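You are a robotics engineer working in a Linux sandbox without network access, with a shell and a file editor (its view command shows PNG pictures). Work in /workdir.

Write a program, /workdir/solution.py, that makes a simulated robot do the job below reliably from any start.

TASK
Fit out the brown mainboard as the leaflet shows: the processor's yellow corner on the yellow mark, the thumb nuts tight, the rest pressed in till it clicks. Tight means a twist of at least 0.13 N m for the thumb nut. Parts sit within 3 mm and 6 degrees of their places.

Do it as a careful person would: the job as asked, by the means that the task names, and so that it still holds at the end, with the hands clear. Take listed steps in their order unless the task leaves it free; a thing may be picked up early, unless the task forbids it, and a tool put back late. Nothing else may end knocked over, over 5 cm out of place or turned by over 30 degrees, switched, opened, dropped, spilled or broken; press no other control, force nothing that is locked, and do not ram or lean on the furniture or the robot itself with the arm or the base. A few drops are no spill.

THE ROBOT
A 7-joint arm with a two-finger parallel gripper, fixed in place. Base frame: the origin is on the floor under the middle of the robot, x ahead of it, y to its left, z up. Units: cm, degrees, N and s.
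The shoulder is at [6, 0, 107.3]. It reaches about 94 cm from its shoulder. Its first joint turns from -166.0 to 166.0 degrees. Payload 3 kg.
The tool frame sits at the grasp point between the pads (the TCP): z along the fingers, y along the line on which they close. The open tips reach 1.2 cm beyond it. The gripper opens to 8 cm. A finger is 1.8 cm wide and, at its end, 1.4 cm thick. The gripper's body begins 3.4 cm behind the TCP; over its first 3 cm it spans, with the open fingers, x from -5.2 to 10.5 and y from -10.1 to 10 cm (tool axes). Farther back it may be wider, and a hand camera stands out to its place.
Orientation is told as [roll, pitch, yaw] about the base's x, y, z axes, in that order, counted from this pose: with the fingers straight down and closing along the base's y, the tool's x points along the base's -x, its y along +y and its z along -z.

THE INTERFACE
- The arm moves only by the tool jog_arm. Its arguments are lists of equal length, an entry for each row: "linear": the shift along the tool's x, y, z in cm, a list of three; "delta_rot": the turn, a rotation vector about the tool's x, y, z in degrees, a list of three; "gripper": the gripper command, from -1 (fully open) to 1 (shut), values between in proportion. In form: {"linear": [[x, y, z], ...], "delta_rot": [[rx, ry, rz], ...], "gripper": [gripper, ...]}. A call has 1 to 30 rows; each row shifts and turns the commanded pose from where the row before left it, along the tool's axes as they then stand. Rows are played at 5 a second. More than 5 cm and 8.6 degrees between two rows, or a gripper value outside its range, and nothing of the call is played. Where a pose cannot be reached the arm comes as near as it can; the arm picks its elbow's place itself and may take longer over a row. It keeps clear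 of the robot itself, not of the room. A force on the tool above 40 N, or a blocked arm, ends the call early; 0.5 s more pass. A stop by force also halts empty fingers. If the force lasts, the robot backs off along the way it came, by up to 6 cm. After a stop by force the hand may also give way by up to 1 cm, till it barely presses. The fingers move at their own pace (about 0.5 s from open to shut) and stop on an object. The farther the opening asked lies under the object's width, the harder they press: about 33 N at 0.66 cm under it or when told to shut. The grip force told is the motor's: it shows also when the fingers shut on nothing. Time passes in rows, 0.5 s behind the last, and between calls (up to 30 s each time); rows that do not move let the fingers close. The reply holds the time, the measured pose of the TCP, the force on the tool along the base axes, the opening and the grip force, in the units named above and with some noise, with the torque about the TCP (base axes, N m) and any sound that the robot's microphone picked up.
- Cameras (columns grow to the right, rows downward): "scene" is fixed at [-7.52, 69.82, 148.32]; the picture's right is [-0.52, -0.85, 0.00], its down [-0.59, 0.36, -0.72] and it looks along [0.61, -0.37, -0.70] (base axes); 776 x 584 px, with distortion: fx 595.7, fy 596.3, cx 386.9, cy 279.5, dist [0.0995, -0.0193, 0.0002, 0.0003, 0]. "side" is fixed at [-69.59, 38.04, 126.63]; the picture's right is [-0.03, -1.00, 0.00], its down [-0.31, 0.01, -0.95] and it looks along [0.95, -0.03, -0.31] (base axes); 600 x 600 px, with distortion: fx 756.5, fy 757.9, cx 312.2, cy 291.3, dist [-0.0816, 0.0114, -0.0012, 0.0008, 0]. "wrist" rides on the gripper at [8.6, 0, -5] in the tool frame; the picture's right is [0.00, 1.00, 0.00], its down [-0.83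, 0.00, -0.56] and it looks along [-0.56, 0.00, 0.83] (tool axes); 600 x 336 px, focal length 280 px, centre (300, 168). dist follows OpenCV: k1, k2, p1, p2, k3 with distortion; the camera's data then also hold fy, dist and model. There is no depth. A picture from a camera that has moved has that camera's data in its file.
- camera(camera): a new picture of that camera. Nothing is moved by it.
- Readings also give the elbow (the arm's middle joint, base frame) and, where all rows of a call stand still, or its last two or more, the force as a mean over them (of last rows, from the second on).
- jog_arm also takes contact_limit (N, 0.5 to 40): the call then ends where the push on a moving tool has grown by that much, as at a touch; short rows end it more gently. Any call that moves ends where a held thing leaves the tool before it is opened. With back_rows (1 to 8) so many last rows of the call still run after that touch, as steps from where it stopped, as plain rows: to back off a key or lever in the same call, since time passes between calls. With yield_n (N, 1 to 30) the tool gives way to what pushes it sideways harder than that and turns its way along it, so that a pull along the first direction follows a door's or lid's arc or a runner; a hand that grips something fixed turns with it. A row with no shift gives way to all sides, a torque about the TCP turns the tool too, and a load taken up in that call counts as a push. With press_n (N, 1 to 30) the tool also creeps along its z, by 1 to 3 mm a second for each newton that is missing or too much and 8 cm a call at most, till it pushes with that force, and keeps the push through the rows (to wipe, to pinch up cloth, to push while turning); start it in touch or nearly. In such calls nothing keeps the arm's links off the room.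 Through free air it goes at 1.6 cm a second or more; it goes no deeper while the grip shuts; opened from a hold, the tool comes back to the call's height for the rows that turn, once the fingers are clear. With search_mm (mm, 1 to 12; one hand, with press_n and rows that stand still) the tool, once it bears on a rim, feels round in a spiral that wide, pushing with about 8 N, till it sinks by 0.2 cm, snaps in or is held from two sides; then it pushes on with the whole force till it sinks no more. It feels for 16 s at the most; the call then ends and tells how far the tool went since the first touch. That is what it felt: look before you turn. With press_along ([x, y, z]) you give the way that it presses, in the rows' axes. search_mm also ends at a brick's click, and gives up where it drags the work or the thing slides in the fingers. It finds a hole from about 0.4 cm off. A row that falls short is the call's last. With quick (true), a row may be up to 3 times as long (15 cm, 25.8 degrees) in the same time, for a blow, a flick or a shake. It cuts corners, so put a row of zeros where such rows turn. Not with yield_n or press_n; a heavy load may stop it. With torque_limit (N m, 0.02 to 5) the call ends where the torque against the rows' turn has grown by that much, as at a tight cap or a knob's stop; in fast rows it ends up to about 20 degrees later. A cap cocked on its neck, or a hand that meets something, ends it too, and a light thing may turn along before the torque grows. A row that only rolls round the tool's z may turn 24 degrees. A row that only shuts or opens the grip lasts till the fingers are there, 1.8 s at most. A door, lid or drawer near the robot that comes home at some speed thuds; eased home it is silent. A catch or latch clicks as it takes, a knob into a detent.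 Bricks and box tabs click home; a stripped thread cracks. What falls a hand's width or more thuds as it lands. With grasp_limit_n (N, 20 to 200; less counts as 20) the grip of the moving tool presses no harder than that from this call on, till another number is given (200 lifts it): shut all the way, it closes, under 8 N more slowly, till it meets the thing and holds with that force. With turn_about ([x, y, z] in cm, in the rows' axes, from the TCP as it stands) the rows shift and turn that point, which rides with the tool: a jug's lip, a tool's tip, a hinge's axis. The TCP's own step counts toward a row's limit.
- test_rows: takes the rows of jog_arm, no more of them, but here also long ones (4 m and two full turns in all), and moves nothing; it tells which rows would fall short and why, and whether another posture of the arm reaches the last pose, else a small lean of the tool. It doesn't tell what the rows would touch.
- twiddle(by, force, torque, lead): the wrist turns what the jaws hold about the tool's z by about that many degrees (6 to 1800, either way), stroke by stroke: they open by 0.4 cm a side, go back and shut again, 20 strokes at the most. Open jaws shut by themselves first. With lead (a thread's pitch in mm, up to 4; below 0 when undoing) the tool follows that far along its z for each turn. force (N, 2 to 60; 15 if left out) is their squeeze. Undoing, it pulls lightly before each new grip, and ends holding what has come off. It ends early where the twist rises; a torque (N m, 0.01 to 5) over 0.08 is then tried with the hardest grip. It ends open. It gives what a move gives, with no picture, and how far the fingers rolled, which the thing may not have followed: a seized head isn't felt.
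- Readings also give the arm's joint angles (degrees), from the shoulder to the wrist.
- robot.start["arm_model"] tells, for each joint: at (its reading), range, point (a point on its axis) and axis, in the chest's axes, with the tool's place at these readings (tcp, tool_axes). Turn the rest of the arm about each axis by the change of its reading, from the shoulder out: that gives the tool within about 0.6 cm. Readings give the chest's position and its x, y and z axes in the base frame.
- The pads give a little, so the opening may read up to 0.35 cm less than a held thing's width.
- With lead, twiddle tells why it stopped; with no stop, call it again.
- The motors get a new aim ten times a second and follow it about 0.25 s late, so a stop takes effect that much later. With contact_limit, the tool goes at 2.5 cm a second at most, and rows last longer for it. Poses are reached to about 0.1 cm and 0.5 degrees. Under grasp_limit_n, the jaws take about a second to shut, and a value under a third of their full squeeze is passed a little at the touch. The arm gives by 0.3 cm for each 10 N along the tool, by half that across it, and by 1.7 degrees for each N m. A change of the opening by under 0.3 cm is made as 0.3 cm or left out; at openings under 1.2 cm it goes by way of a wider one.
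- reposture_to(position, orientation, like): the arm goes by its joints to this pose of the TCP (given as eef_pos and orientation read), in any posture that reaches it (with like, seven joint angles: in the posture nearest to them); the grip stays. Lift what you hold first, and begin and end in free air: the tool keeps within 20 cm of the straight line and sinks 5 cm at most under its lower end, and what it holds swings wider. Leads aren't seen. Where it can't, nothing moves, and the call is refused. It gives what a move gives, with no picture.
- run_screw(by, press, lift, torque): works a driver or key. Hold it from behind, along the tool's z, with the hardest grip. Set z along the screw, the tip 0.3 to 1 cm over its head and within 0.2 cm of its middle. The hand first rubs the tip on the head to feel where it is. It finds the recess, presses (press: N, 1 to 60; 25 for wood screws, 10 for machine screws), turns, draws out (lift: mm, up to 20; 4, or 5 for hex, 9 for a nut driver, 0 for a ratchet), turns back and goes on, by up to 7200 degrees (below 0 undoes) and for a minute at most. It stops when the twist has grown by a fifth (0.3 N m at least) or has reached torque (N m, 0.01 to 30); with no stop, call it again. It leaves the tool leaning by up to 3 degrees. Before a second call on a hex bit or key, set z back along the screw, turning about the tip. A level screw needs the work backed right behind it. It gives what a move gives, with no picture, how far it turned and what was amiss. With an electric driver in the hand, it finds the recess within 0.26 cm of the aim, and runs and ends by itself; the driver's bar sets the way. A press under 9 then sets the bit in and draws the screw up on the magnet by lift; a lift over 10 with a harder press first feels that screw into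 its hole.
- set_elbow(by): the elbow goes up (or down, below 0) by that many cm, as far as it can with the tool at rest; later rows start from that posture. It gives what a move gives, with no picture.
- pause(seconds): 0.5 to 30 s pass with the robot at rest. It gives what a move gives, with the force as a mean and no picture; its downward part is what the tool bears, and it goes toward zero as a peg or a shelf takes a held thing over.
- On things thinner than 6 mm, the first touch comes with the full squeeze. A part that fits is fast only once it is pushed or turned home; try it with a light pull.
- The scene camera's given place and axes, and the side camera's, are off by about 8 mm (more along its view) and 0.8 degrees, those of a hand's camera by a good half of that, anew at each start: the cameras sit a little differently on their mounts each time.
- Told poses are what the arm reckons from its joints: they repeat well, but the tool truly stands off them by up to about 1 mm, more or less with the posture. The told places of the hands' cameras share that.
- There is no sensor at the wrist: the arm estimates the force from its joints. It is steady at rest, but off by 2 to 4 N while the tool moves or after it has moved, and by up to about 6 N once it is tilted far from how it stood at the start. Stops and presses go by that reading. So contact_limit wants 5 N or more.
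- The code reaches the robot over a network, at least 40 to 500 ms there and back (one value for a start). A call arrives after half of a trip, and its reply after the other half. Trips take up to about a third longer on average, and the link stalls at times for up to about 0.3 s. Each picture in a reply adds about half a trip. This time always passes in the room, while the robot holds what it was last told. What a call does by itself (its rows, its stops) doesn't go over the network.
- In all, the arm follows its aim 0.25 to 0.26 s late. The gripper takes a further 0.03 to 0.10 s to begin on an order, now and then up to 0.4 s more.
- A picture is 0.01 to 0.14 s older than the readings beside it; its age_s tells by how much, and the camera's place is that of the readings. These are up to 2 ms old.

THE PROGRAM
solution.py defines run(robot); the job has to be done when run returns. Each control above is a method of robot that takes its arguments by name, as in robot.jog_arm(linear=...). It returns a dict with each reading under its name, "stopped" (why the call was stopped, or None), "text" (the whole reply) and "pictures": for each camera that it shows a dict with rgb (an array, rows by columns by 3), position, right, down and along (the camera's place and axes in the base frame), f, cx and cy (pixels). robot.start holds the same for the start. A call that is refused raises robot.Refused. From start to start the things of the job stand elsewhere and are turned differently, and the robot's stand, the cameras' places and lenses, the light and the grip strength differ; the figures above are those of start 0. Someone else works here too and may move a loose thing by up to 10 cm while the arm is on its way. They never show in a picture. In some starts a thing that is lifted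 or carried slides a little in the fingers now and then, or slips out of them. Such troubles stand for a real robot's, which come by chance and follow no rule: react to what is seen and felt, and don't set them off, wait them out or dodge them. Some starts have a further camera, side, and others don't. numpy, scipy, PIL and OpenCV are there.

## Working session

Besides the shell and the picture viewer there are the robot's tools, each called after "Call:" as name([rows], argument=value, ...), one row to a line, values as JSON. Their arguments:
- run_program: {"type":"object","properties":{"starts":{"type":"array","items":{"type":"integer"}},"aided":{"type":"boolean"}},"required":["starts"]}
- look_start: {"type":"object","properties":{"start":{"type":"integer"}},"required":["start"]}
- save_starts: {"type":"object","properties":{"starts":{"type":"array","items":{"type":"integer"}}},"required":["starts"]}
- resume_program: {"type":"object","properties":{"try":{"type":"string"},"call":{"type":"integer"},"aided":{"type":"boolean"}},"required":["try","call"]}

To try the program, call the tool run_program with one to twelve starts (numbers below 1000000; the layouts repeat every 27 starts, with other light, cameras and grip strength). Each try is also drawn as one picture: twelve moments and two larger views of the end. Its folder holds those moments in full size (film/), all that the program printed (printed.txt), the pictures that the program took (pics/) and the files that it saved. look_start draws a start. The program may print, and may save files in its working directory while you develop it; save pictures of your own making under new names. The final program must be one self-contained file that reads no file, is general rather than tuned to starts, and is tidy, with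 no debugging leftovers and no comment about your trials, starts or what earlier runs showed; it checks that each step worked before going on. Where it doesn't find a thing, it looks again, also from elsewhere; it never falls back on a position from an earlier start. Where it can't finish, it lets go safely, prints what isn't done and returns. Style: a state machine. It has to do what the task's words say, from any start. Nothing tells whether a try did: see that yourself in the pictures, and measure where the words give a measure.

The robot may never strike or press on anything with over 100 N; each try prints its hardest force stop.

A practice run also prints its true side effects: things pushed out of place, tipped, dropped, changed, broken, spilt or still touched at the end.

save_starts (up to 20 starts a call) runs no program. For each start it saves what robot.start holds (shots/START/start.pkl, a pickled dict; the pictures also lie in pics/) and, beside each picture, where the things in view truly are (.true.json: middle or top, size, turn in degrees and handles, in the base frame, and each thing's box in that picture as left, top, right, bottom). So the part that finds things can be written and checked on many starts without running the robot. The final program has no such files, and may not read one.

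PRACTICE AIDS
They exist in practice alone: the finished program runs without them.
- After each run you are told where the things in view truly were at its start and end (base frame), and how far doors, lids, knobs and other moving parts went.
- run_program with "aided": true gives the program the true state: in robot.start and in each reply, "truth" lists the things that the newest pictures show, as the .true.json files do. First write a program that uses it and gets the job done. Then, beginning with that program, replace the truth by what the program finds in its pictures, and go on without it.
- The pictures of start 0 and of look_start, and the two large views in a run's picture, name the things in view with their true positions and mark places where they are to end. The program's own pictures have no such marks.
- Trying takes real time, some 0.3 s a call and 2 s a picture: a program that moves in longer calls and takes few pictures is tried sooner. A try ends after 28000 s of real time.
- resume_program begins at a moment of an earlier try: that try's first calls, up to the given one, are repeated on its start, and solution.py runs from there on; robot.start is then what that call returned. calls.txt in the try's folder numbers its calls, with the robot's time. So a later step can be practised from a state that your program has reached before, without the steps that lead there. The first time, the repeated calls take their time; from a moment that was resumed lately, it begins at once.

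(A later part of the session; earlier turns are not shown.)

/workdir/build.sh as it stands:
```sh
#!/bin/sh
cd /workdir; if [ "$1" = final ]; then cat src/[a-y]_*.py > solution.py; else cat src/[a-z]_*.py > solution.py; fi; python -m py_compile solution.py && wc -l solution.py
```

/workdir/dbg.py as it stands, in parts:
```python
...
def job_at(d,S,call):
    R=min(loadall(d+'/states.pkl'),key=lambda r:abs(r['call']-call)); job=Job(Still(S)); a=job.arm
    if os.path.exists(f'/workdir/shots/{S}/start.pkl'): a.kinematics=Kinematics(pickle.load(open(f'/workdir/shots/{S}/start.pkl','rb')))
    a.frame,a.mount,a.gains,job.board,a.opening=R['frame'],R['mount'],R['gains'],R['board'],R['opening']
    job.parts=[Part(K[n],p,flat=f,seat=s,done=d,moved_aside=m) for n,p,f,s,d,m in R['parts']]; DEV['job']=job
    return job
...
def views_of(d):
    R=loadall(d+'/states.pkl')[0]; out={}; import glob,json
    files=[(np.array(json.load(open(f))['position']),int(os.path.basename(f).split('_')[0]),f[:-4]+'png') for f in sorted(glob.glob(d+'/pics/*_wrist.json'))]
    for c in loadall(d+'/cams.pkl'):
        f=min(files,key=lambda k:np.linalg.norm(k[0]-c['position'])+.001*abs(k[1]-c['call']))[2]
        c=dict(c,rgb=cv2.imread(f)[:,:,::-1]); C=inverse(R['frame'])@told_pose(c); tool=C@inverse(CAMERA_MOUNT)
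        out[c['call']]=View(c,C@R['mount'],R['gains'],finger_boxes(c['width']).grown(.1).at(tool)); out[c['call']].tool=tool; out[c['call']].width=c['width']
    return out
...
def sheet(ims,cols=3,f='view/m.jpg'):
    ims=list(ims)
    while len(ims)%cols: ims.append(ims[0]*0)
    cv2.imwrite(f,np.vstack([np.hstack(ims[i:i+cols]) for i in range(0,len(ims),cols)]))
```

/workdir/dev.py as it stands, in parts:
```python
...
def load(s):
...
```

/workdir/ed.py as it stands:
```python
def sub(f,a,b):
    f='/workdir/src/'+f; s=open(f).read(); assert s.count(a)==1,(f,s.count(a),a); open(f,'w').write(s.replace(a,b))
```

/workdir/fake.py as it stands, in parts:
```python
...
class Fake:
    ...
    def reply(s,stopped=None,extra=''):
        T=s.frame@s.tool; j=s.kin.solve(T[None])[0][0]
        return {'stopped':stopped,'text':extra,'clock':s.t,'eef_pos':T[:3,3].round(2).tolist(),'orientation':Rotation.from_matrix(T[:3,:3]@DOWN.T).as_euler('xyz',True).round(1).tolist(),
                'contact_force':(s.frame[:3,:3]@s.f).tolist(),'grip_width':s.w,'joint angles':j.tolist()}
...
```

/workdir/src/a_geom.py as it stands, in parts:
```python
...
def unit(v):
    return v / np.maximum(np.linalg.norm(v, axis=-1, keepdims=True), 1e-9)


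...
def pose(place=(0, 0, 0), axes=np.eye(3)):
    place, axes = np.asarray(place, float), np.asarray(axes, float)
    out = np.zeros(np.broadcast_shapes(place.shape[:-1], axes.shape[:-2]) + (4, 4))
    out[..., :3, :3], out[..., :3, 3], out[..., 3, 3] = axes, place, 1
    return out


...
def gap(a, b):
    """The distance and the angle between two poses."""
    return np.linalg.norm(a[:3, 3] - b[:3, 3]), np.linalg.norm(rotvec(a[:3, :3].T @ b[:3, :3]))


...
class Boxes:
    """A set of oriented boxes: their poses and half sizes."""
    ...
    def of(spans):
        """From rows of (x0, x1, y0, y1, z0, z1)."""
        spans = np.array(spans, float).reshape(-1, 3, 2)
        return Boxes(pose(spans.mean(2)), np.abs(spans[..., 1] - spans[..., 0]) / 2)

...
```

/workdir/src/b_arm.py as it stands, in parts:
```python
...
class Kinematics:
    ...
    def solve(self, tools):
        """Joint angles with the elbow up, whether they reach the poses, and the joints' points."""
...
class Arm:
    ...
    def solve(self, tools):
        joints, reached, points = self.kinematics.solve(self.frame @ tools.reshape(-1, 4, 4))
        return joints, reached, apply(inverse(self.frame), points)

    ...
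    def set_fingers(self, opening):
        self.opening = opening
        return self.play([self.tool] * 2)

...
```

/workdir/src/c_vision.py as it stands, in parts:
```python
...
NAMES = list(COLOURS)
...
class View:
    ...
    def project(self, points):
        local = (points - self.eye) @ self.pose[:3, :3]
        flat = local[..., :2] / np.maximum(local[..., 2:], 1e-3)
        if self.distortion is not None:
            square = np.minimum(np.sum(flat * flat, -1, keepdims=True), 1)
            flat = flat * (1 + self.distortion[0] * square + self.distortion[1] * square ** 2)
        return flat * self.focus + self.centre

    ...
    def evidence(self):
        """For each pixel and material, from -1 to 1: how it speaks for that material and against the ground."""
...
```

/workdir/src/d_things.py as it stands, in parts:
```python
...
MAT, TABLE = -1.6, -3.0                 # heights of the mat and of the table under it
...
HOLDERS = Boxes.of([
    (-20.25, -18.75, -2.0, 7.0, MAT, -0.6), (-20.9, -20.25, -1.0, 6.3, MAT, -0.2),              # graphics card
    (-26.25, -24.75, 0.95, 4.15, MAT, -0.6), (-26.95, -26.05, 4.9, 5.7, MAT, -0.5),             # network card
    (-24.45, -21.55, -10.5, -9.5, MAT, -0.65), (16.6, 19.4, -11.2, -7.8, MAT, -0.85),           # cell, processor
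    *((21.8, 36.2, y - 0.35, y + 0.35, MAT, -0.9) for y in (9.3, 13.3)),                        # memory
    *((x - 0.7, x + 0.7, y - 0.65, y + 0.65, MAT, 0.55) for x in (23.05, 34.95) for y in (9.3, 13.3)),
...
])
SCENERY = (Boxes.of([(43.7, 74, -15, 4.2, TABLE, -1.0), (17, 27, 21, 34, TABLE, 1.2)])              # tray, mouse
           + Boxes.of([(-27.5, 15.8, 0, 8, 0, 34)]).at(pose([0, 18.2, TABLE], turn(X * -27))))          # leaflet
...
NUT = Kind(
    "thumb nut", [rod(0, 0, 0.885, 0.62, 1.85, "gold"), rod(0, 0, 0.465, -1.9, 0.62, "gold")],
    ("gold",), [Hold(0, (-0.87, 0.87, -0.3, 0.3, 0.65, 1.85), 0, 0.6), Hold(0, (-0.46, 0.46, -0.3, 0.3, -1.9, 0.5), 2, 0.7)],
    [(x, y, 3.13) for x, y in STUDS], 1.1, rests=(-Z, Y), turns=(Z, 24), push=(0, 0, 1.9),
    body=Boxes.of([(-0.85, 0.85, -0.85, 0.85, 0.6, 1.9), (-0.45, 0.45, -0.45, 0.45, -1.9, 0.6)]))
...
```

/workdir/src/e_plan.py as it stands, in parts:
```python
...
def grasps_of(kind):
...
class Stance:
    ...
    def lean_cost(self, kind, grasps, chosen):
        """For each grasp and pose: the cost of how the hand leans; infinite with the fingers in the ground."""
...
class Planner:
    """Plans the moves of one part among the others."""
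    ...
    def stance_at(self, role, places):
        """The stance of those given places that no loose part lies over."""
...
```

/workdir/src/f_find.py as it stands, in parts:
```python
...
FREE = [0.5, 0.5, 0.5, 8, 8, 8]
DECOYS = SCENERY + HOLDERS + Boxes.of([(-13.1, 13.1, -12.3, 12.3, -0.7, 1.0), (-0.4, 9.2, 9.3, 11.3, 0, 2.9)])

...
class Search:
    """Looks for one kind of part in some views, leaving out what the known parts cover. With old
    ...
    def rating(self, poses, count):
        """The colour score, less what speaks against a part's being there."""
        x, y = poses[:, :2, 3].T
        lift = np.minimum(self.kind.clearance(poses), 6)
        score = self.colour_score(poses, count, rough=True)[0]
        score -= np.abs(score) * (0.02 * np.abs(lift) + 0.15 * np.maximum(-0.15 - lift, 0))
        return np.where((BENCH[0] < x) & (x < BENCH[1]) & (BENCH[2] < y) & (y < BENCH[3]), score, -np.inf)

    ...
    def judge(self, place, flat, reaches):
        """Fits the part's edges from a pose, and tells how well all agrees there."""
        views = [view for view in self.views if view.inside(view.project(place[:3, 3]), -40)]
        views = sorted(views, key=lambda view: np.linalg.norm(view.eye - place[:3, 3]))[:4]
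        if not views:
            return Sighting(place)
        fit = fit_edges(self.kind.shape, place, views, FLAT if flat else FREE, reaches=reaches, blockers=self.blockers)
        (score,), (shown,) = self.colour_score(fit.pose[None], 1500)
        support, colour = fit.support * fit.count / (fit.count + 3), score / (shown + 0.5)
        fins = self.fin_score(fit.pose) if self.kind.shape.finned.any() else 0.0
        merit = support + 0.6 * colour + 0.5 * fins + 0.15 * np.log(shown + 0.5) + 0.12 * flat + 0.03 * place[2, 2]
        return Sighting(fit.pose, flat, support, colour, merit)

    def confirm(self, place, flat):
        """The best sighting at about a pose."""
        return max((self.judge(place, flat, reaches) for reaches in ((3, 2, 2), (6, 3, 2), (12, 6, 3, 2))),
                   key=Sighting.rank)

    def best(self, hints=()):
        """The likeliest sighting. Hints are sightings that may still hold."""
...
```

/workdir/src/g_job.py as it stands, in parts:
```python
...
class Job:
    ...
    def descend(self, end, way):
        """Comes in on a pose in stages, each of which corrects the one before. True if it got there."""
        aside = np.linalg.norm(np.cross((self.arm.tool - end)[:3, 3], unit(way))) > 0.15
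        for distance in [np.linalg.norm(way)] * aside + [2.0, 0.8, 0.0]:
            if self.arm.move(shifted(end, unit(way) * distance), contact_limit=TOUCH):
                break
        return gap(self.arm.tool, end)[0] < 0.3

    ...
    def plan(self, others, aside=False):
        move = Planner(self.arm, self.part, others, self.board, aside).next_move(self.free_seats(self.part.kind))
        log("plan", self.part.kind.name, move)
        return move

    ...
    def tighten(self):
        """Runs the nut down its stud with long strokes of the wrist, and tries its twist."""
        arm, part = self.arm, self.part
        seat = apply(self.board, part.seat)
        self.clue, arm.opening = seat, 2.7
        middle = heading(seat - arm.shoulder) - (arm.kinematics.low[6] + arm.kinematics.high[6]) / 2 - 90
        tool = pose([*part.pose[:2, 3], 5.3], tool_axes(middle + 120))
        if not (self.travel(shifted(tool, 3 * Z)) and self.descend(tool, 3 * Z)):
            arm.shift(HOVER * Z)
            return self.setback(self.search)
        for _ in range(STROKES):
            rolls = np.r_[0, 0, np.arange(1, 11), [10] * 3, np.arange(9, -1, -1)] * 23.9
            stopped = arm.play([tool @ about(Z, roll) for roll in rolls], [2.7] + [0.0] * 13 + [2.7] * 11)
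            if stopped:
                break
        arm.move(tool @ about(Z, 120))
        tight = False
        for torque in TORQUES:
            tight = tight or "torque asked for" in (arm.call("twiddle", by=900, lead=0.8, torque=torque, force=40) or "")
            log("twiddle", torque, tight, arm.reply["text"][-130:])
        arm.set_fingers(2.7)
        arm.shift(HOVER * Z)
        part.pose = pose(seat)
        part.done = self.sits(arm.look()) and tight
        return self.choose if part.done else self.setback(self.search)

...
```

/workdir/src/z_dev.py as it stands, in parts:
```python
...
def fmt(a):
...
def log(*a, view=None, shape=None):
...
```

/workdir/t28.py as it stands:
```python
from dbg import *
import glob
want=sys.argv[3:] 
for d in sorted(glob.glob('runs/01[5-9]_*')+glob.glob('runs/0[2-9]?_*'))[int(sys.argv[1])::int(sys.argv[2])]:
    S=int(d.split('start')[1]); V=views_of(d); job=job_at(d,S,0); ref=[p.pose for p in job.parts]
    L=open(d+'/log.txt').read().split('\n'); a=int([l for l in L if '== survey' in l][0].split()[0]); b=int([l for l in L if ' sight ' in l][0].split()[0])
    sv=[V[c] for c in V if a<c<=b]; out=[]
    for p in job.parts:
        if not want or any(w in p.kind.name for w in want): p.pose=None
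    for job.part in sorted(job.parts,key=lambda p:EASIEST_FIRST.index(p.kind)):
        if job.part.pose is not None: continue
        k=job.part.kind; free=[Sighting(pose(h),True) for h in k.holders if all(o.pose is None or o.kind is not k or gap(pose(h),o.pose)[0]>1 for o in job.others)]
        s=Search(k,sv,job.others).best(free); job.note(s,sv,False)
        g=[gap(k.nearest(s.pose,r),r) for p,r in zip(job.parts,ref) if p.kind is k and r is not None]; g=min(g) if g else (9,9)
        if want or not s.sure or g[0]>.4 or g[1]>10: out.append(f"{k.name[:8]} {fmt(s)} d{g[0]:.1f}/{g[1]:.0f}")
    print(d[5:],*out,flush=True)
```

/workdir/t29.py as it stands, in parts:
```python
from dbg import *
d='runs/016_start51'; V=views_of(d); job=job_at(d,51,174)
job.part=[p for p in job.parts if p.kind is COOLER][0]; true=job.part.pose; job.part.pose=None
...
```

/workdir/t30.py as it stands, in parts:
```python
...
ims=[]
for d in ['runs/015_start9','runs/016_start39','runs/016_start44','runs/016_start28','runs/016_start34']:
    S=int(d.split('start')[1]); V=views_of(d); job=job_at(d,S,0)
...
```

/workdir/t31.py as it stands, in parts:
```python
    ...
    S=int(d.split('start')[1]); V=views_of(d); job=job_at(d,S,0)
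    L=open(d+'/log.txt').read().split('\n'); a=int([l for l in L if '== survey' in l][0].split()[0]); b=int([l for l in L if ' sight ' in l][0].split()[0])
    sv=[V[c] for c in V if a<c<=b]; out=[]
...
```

View /workdir/view/m.jpg

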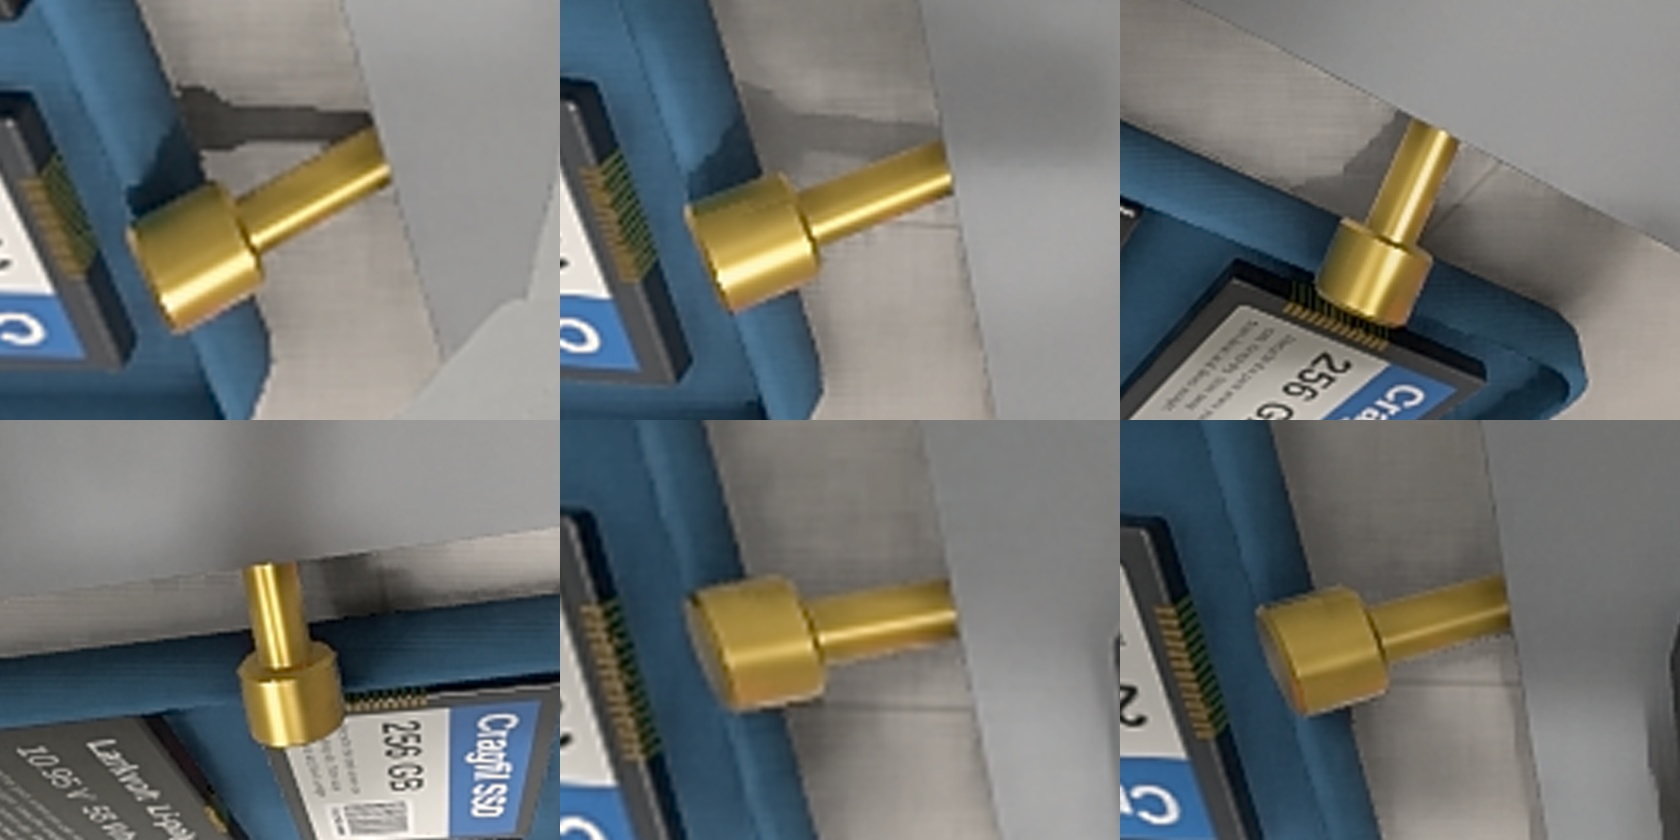

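```bash
cd /workdir && python - <<'EOF'
import json
t=json.load(open('shots/18/pics/'+sorted(f for f in __import__('os').listdir('shots/18/pics') if 'scene' in f and 'true' in f)[0]))
print(str(t)[:300]); print([x.get('name') for x in (t if isinstance(t,list) else t.get('things',[]))])
EOF
cat > t33.py <<'EOF'
from dbg import *
d='runs/016_start45'; V=views_of(d); job=job_at(d,45,258)
job.part=p=[p for p in job.parts if p.kind is NUT and not p.done][0]
# plane sweep pictures of the tray corner
vs=[V[c] for c in (149,185,256,258,262,269)]+[v for c,v in V.items() if 15<c<24]
ims=[]
for v in [V[19],V[21],V[256],V[258],V[185],V[262]]:
    im=cv2.resize((255*np.clip(v.image/200,0,1)**.7).astype(np.uint8)[:,:,::-1],None,fx=1.5,fy=1.5)
    for z,col in((-3,(0,0,255)),(-1.7,(0,255,0)),(-1,(0,255,255))):
        P=np.array([(60,-15,z),(43.7,-15,z),(43.7,4.2,z),(60,4.2,z)]); P=np.concatenate([np.linspace(a,b,30) for a,b in zip(P,P[1:])])
        for q in v.project(P)*1.5+.25: cv2.circle(im,tuple(int(x) for x in np.clip(q,-99,3000)),1,col,-1)
    ims.append(im)
sheet(ims,2)
EOF
python t33.py
```

```text
{'time_s': 0.0, 'things': [{'name': 'processor', 'centre': [67.2, 8.5, 74.4], 'size': [3.8, 4.5, 0.4], 'yaw': -45.0, 'tilt': 0, 'foot_top_z': [74.2, 74.6], 'box': [428, 389, 478, 426]}, {'name': 'finned cooler', 'centre': [76.4, 12.8, 75.0], 'size': [9.2, 9.2, 3.2], 'yaw': -45.0, 'tilt': 0, 'foot_to
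['processor', 'finned cooler', 'thumb nut', 'thumb nut', 'thumb nut', 'thumb nut', 'orange fan', 'memory stick', 'memory stick', 'graphics card', 'network card', 'blue drive', 'square heat sink', 'narrow heat sink', 'coin cell']
```

View /workdir/view/m.jpg

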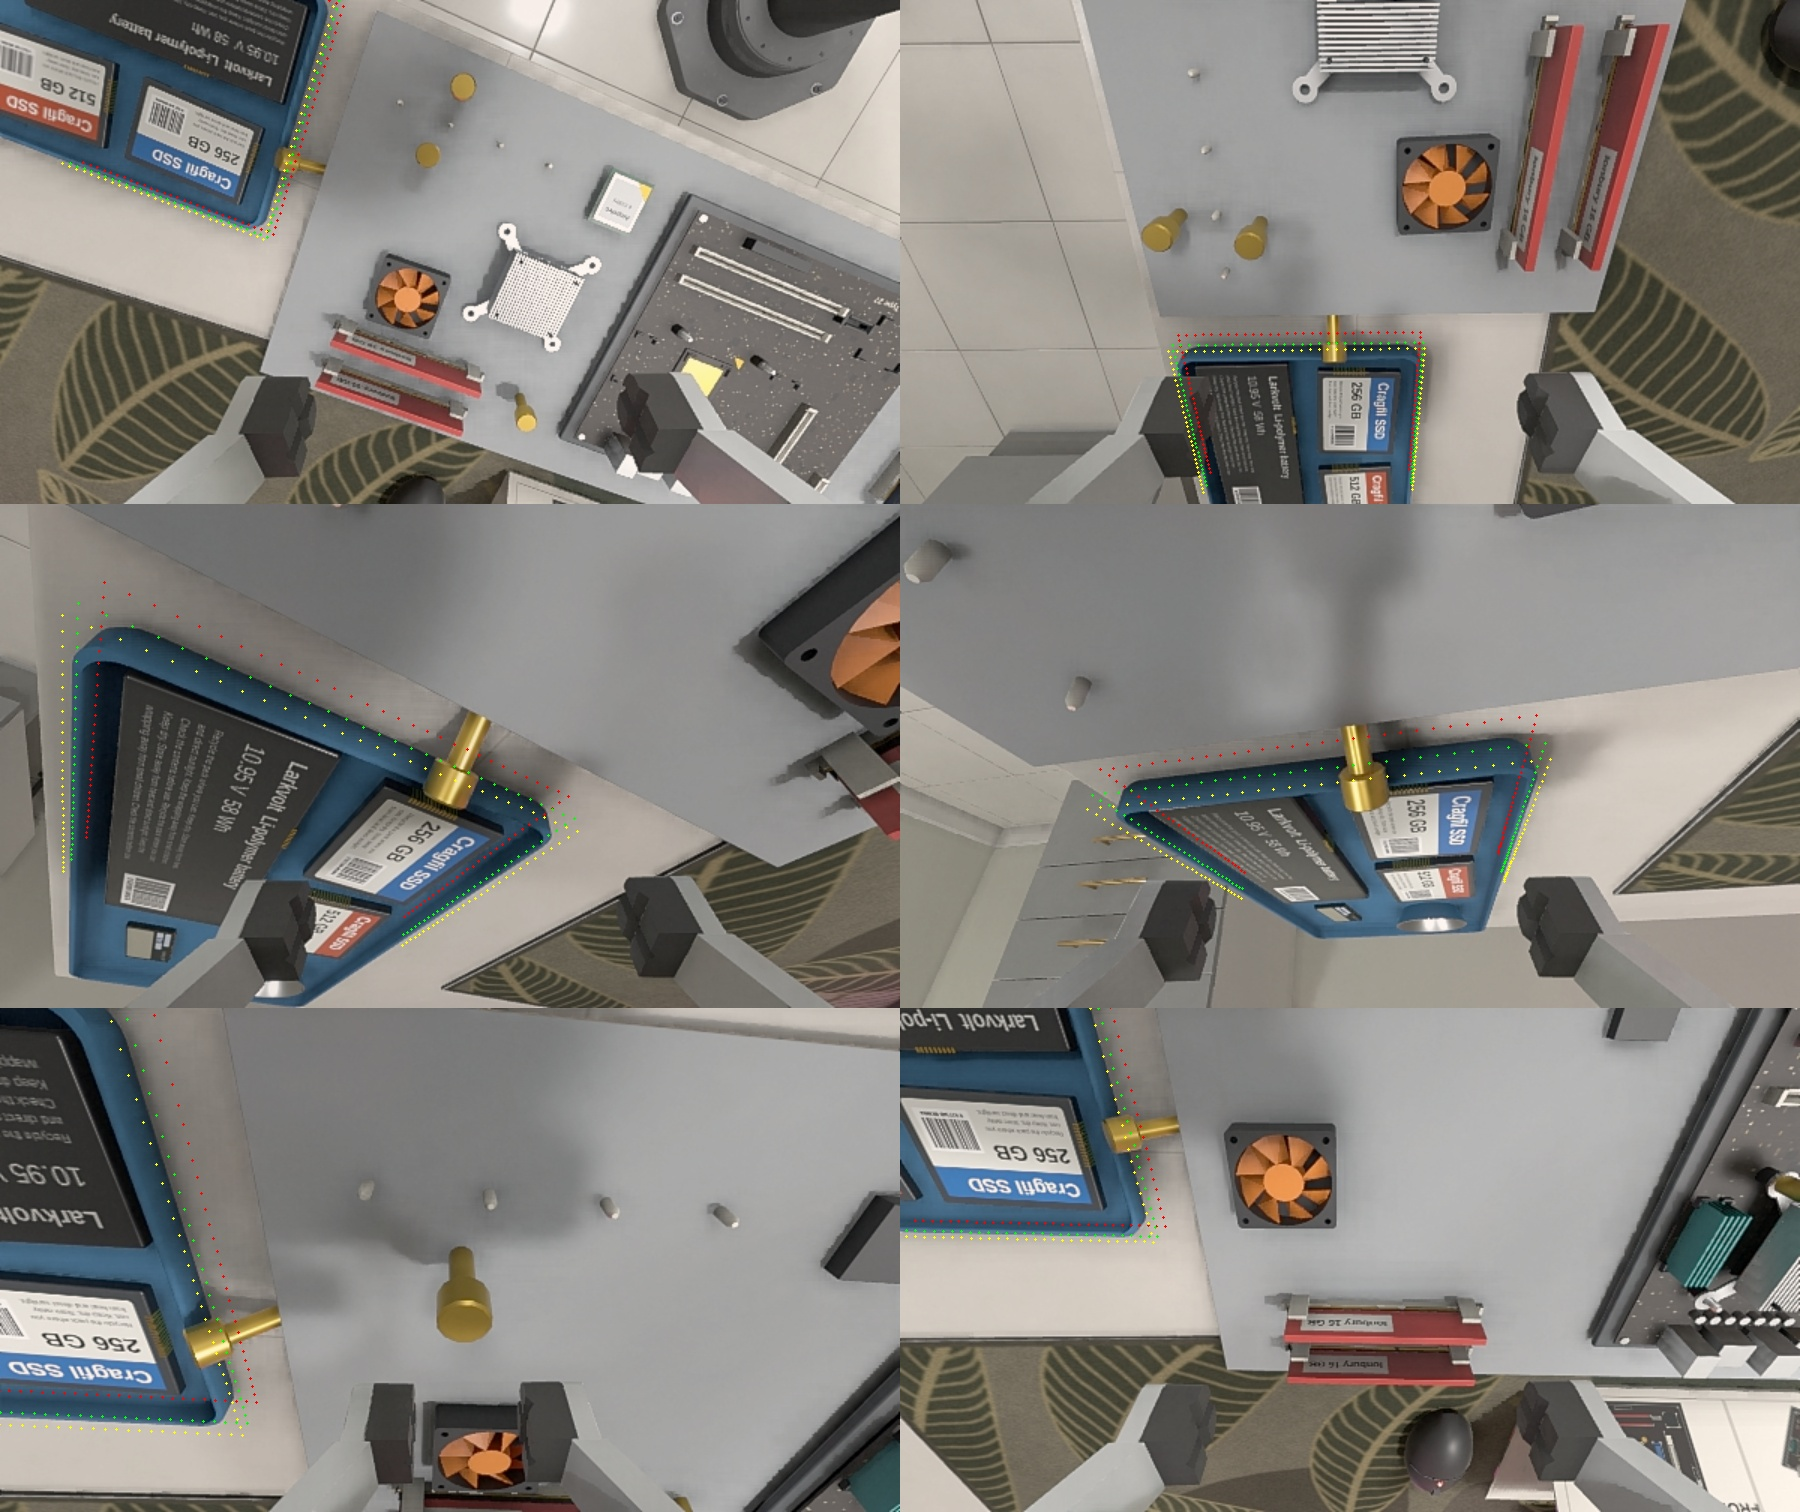

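```bash
cd /workdir && python - <<'EOF'
from ed import sub
sub('d_things.py','(43.7, 74, -15, 4.2, TABLE, -1.0)','(44.0, 74, -15, 4.2, TABLE, -1.4)')
EOF
./build.sh; cat > t34.py <<'EOF'
from dbg import *
d='runs/016_start45'; job=job_at(d,45,258); arm=job.arm
job.part=p=[p for p in job.parts if p.kind is NUT and not p.done][0]
t=time.time(); m=job.plan(job.others); print(time.time()-t)
P=Planner(arm,p,job.others,job.board); st=P.stance_at('start',[p.pose]); g=grasps_of(NUT); ch=np.arange(len(g.costs))
lc=st.lean_cost(NUT,g,ch); print(len(ch),np.isfinite(lc).any(1).sum())
gi,pi=np.nonzero(np.isfinite(lc)); tools=st.poses[pi]@g.tools[gi]
ok=arm.solve(tools[::7])[1]; print('reach',ok.mean()); T=tools[::7][ok]; print(np.unique(T[:,:3,2].round(1),axis=0)[:40].tolist())
EOF
OMP_NUM_THREADS=1 python t34.py
```

```text
2099 solution.py
plan thumb nut cost 13.0 roll 0 w 1.7 at [ 0.   -0.91  1.49] lean 24 yaw -86 -> spot [37.  -3.  -0.7] lean 15 yaw 90
7.9607367515563965
16284 7406
reach 0.17433489827856025
[[-0.1, 0.4, -0.9], [-0.1, 0.7, -0.8], [-0.1, 0.8, -0.5], [0.0, 0.5, -0.9], [0.0, 0.9, -0.5], [0.1, 0.3, -0.9], [0.1, 0.7, -0.7], [0.2, 0.3, -0.9], [0.2, 0.5, -0.8], [0.2, 0.7, -0.6], [0.3, 0.1, -1.0], [0.3, 0.6, -0.8], [0.3, 0.8, -0.6], [0.4, 0.1, -0.9], [0.4, 0.3, -0.9], [0.4, 0.6, -0.7], [0.4, 0.8, -0.5], [0.5, -0.2, -0.8], [0.5, 0.1, -0.9], [0.5, 0.3, -0.8], [0.5, 0.6, -0.6], [0.6, -0.2, -0.8], [0.6, 0.1, -0.8], [0.6, 0.4, -0.7], [0.6, 0.6, -0.6], [0.7, -0.2, -0.7], [0.7, 0.1, -0.7], [0.7, 0.4, -0.6], [0.8, -0.1, -0.6], [0.8, 0.1, -0.6], [0.8, 0.3, -0.5], [0.9, -0.1, -0.5], [0.9, 0.1, -0.5]]
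```

```bash
cd /workdir && export OMP_NUM_THREADS=1; tail -12 fake.py; (timeout 560 python fake.py 0 jam=narrow drop=cooler > /tmp/a.txt 2>&1 & timeout 560 python t28.py 0 2 > /tmp/b.txt 2>&1; wait); cat /tmp/a.txt /tmp/b.txt | cut -c1-250
```

```text
                if (hi<=lo).any(): continue
                m=np.zeros((hi-lo)[::-1],np.uint8); cv2.fillConvexPoly(m,((px-lo)*8).round().astype(np.int32),1,8,3); sl=np.s_[lo[1]:hi[1],lo[0]:hi[0]]
                t=((f[0]-v.eye)@n)/(rays[sl]@n+1e-9); m=(m>0)&(t<zb[sl])&(t>0); zb[sl][m]=t[m]
                sc=(.72+.28*n[2]+.08*n[0])*(.87 if sh is s.env else (.8 if sh is CELL.shape else 1.25) if NAMES[c]=='metal' else 1)
                if fin and abs(n0[0])<.5 and n0[2]>-.5: sc=sc*(.8+.3*np.sin(apply(inverse(P),v.eye+rays[sl][m]*t[m][:,None])[:,:1]*20))
                im[sl][m]=col[c]*sc
        im[v.covered(finger_boxes(s.w).at(s.tool))]=60
        im=cv2.resize(im,(600,336),interpolation=cv2.INTER_AREA)+np.random.randn(336,600,3)
        return dict(text='',pictures=dict(wrist=dict(rgb=np.clip(im,0,255).astype(np.uint8),f=280.,cx=300.,cy=168.,position=B[:3,3],right=B[:3,0],down=B[:3,1],along=B[:3,2])))
d=f'/tmp/fake{S}'; shutil.rmtree(d,ignore_errors=True); os.makedirs(d); os.chdir(d)
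if 'log' not in globals(): pass
F=Fake(); run(F); print(S,'clock',round(F.t),'unseated',[p.kind.name for p in F.parts if F.seat(p) is None],'unused',OPT)
Traceback (most recent call last):
  File "solution.py", line 2097, in run
  File "solution.py", line 1512, in run
  File "solution.py", line 1829, in take
  File "solution.py", line 1553, in descend
TypeError: can't multiply sequence by non-int of type 'numpy.bool'

real 44 setbacks []
0 clock 46 unseated ['orange fan', 'memory stick', 'memory stick', 'blue drive', 'finned cooler', 'square heat sink', 'narrow heat sink', 'graphics card', 'network card', 'processor', 'thumb nut', 'thumb nut', 'thumb nut', 'thumb nut', 'coin cell'] u
015_start0
015_start14
015_start5
016_start27
016_start29
016_start39
016_start42
016_start45
016_start51 thumb nu [sup 0.43 col 0.33 m 1.00 FREE UNSURE at [49.4 21.3 -2.1] up [0.8 0.4 0.4]] d21.3/67
```

```bash
cd /workdir && python - <<'EOF'
from ed import sub
sub('g_job.py','''        aside = np.linalg.norm(np.cross((self.arm.tool - end)[:3, 3], unit(way))) > 0.15
        for distance in [np.linalg.norm(way)] * aside + [2.0, 0.8, 0.0]:
''','''        in_line = np.linalg.norm(np.cross((self.arm.tool - end)[:3, 3], unit(way))) < 0.15
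        for distance in (np.linalg.norm(way), 2.0, 0.8, 0.0)[int(in_line):]:
''')
EOF
./build.sh; export OMP_NUM_THREADS=1; cat > t35.py <<'EOF'
from dbg import *
ims=[]
for d in ['runs/016_start51','runs/016_start34']:
    S=int(d.split('start')[1]); V=views_of(d); job=job_at(d,S,0)
    L=open(d+'/log.txt').read().split('\n'); a=int([l for l in L if '== survey' in l][0].split()[0]); b=int([l for l in L if ' sight ' in l][0].split()[0])
    sv=[V[c] for c in V if a<c<=b]
    for job.part in [p for p in job.parts if p.kind is NUT]:
        ref=job.part.pose
        if ref is None: print('none'); continue
        s=Search(NUT,sv,job.others); r=[s.best() for k in range(3)]
        print(d,fmt(s.confirm(ref,job.part.flat)),s.rating(ref[None],600),[round(gap(x.pose,ref)[0],1) for x in r],[s.rating(x.pose[None],600)[0].round(1) for x in r])
        if any(gap(x.pose,ref)[0]>1 for x in r):
            for v in sv[:3]: ims+=[cv2.resize((255*np.clip(v.image/200,0,1)**.7).astype(np.uint8)[:,:,::-1],(600,336))]
            for v,t in zip(sv[:3],s.trust): ims+=[cv2.cvtColor((np.maximum(v.evidence[...,NAMES.index('gold')].astype(float),0)*t*255).astype(np.uint8),cv2.COLOR_GRAY2BGR)]
if ims: sheet(ims[:12],3)
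EOF
(timeout 560 python fake.py 0 jam=narrow drop=cooler > /tmp/a.txt 2>&1 & timeout 560 python t35.py > /tmp/b.txt 2>&1; wait); cat /tmp/a.txt /tmp/b.txt | cut -c1-250
```

```text
2099 solution.py
FAKE dropped [12.55  2.27  0.  ]
The board is fitted out.
real 135 setbacks [('finned cooler', 1), ('memory stick', 1)]
0 clock 723 unseated [] unused []
runs/016_start51 [sup 0.73 col 0.77 m 1.72 flat  at [ 33.8 -12.7   0.3] up [ 0. -0.  1.]] [9.76] [np.float64(0.0), np.float64(0.0), np.float64(0.0)] [np.float64(9.3), np.float64(9.3), np.float64(9.4)]
runs/016_start51 [sup 0.85 col 0.58 m 1.66 flat  at [39.9  2.3  0.3] up [ 0. -0.  1.]] [5.27] [np.float64(0.0), np.float64(0.0), np.float64(0.0)] [np.float64(5.0), np.float64(5.1), np.float64(5.1)]
runs/016_start51 [sup 0.72 col 0.73 m 1.65 flat  at [32.8 -7.4  0.3] up [ 0. -0.  1.]] [7.81] [np.float64(0.0), np.float64(0.0), np.float64(0.0)] [np.float64(7.2), np.float64(7.3), np.float64(7.2)]
runs/016_start51 [sup 0.84 col 0.69 m 1.64 flat  at [  9.7 -15.    0.3] up [0. 0. 1.]] [3.45] [np.float64(52.6), np.float64(0.0), np.float64(52.9)] [np.float64(3.8), np.float64(3.4), np.float64(3.1)]
runs/016_start34 [sup 0.87 col 0.76 m 1.82 flat  at [30.4 -7.2  0.3] up [ 0. -0.  1.]] [8.02] [np.float64(0.0), np.float64(0.0), np.float64(0.0)] [np.float64(8.0), np.float64(7.8), np.float64(7.7)]
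runs/016_start34 [sup 0.86 col 0.74 m 1.77 flat  at [ 35.9 -11.4   0.3] up [0. 0. 1.]] [6.46] [np.float64(0.0), np.float64(0.0), np.float64(0.0)] [np.float64(6.3), np.float64(6.3), np.float64(6.5)]
runs/016_start34 [sup 0.76 col 0.46 m 1.56 flat  at [ 30.9 -14.    0.3] up [0. 0. 1.]] [5.9] [np.float64(0.0), np.float64(0.0), np.float64(0.0)] [np.float64(6.0), np.float64(6.0), np.float64(6.0)]
none
```

View /workdir/view/m.jpg

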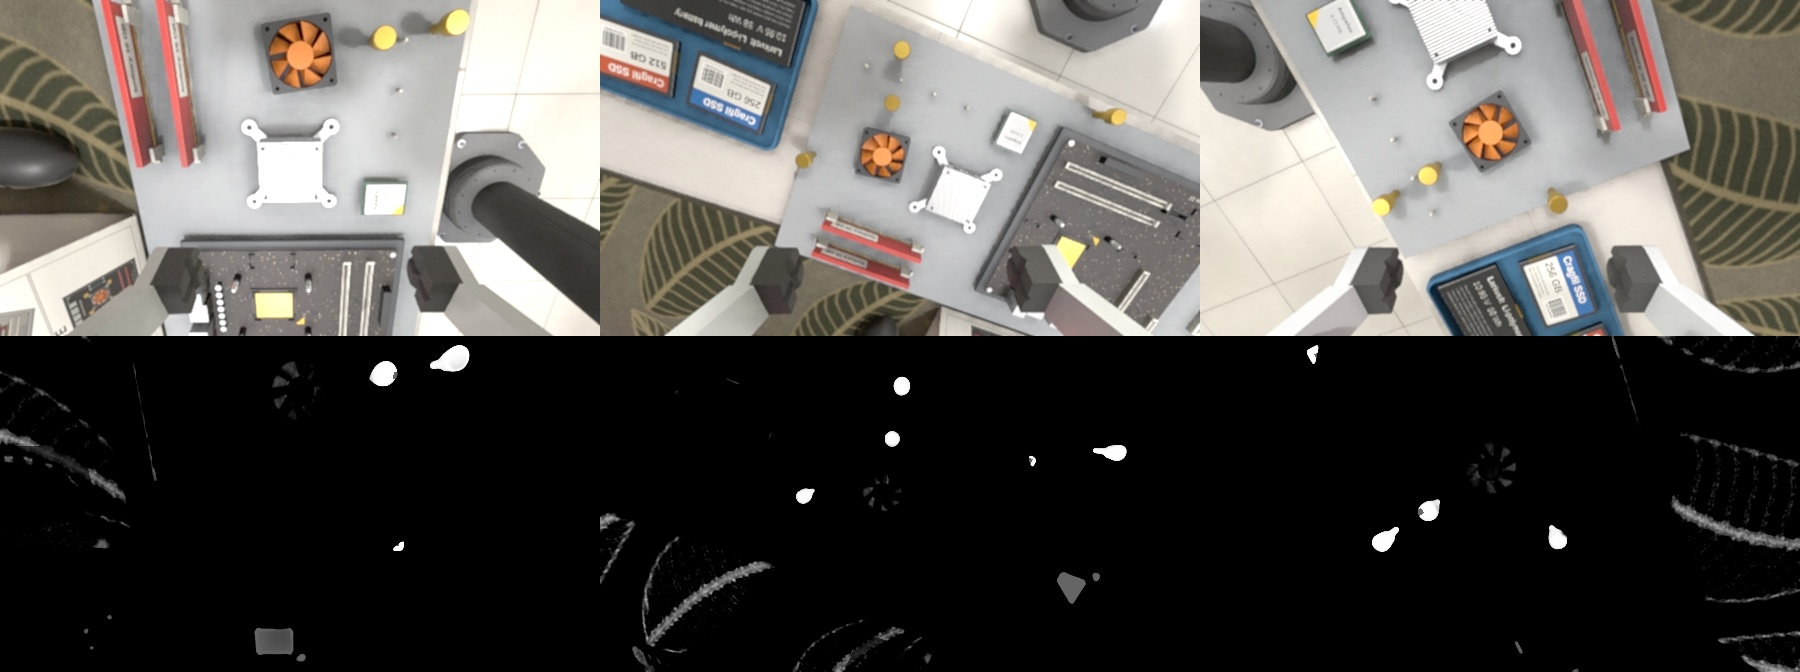

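```bash
cd /workdir && python - <<'EOF'
from ed import sub
sub('f_find.py','''DECOYS = SCENERY + HOLDERS + Boxes.of([(-13.1, 13.1, -12.3, 12.3, -0.7, 1.0), (-0.4, 9.2, 9.3, 11.3, 0, 2.9)])''',
'''DECOYS = SCENERY + HOLDERS + Boxes.of([(-13.1, 13.1, -12.3, 12.3, -0.7, 1.0), (-0.4, 9.2, 9.3, 11.3, 0, 2.9),    # board
                                       *((x, x + 20, 9 if abs(x + 10) > 40 else 18, 30, TABLE, TABLE)          # desk pad
                                         for x in range(-60, 60, 20))])''')
EOF
./build.sh; export OMP_NUM_THREADS=1; (timeout 570 python t28.py 1 2 > /tmp/a.txt 2>&1 & timeout 560 python t35.py > /tmp/b.txt 2>&1; timeout 400 python fake.py 18 slide=graph move=fan >> /tmp/b.txt 2>&1; wait); cat /tmp/a.txt /tmp/b.txt | cut -c1-220
```

```text
2101 solution.py
015_start12
015_start3
015_start9
016_start28 graphics [sup 0.71 col 0.74 m 1.88 FREE  at [-20.6   7.8   0.8] up [ 1.  -0.1  0.3]] d9.0/9
016_start34 graphics [sup 0.65 col 0.84 m 1.91 FREE  at [-21.3   5.4   0.2] up [ 0.8 -0.1 -0.6]] d9.0/9 thumb nu [sup 0.87 col 0.72 m 1.70 flat  at [  7.2 -15.    0.3] up [ 0. -0.  1.]] d23.7/0
016_start40
016_start44 graphics [sup 0.86 col 0.69 m 1.93 FREE  at [-21.4   2.5   2.5] up [ 0.1  0.  -1. ]] d0.7/180 thumb nu [sup 0.31 col 0.66 m 1.20 flat UNSURE at [4.8 2.1 0.9] up [1. 0. 0.]] d17.2/90
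016_start49 narrow h [sup 0.80 col 0.78 m 1.93 FREE  at [-42.3   8.9  -1.1] up [0.3 0.4 0.8]] d0.5/23
016_start53
runs/016_start51 [sup 0.73 col 0.77 m 1.72 flat  at [ 33.8 -12.7   0.3] up [ 0. -0.  1.]] [9.76] [np.float64(0.0), np.float64(0.0), np.float64(0.0)] [np.float64(9.5), np.float64(9.2), np.float64(9.3)]
runs/016_start51 [sup 0.85 col 0.58 m 1.66 flat  at [39.9  2.3  0.3] up [ 0. -0.  1.]] [5.27] [np.float64(0.0), np.float64(0.0), np.float64(0.0)] [np.float64(5.2), np.float64(5.5), np.float64(5.1)]
runs/016_start51 [sup 0.72 col 0.73 m 1.65 flat  at [32.8 -7.4  0.3] up [ 0. -0.  1.]] [7.81] [np.float64(0.0), np.float64(0.0), np.float64(0.0)] [np.float64(7.2), np.float64(7.2), np.float64(7.3)]
runs/016_start51 [sup 0.84 col 0.69 m 1.64 flat  at [  9.7 -15.    0.3] up [0. 0. 1.]] [3.45] [np.float64(0.0), np.float64(0.0), np.float64(0.0)] [np.float64(3.4), np.float64(3.5), np.float64(3.5)]
runs/016_start34 [sup 0.87 col 0.76 m 1.82 flat  at [30.4 -7.2  0.3] up [ 0. -0.  1.]] [8.02] [np.float64(0.0), np.float64(0.0), np.float64(0.0)] [np.float64(7.9), np.float64(7.9), np.float64(8.1)]
runs/016_start34 [sup 0.86 col 0.74 m 1.77 flat  at [ 35.9 -11.4   0.3] up [0. 0. 1.]] [6.46] [np.float64(0.0), np.float64(0.0), np.float64(0.0)] [np.float64(6.4), np.float64(6.3), np.float64(6.7)]
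runs/016_start34 [sup 0.76 col 0.46 m 1.56 flat  at [ 30.9 -14.    0.3] up [0. 0. 1.]] [5.9] [np.float64(0.0), np.float64(0.0), np.float64(0.0)] [np.float64(6.0), np.float64(6.0), np.float64(5.9)]
none
FAKE moved orange fan
FAKE slid
The board is fitted out.
real 137 setbacks [('orange fan', 1), ('graphics card', 2)]
18 clock 754 unseated [] unused []
```

```bash
cd /workdir && python - <<'EOF'
from ed import sub
sub('f_find.py','''        merit = support + 0.6 * colour + 0.5 * fins + 0.15 * np.log(shown + 0.5) + 0.12 * flat + 0.03 * place[2, 2]
''','''        likely = 0.12 * flat + 0.03 * place[2, 2] + 0.1 * min(place[2, 2], 0)
        merit = support + 0.6 * colour + 0.5 * fins + 0.15 * np.log(shown + 0.5) + likely
''')
sub('g_job.py','''            log("twiddle", torque, tight, arm.reply["text"][-130:])
''','')
sub('g_job.py','''        arm.set_fingers(2.7)
''','''        log("twiddle", tight, arm.reply["text"][-110:])
        arm.set_fingers(2.7)
''')
EOF
./build.sh
```

```text
2102 solution.py
```

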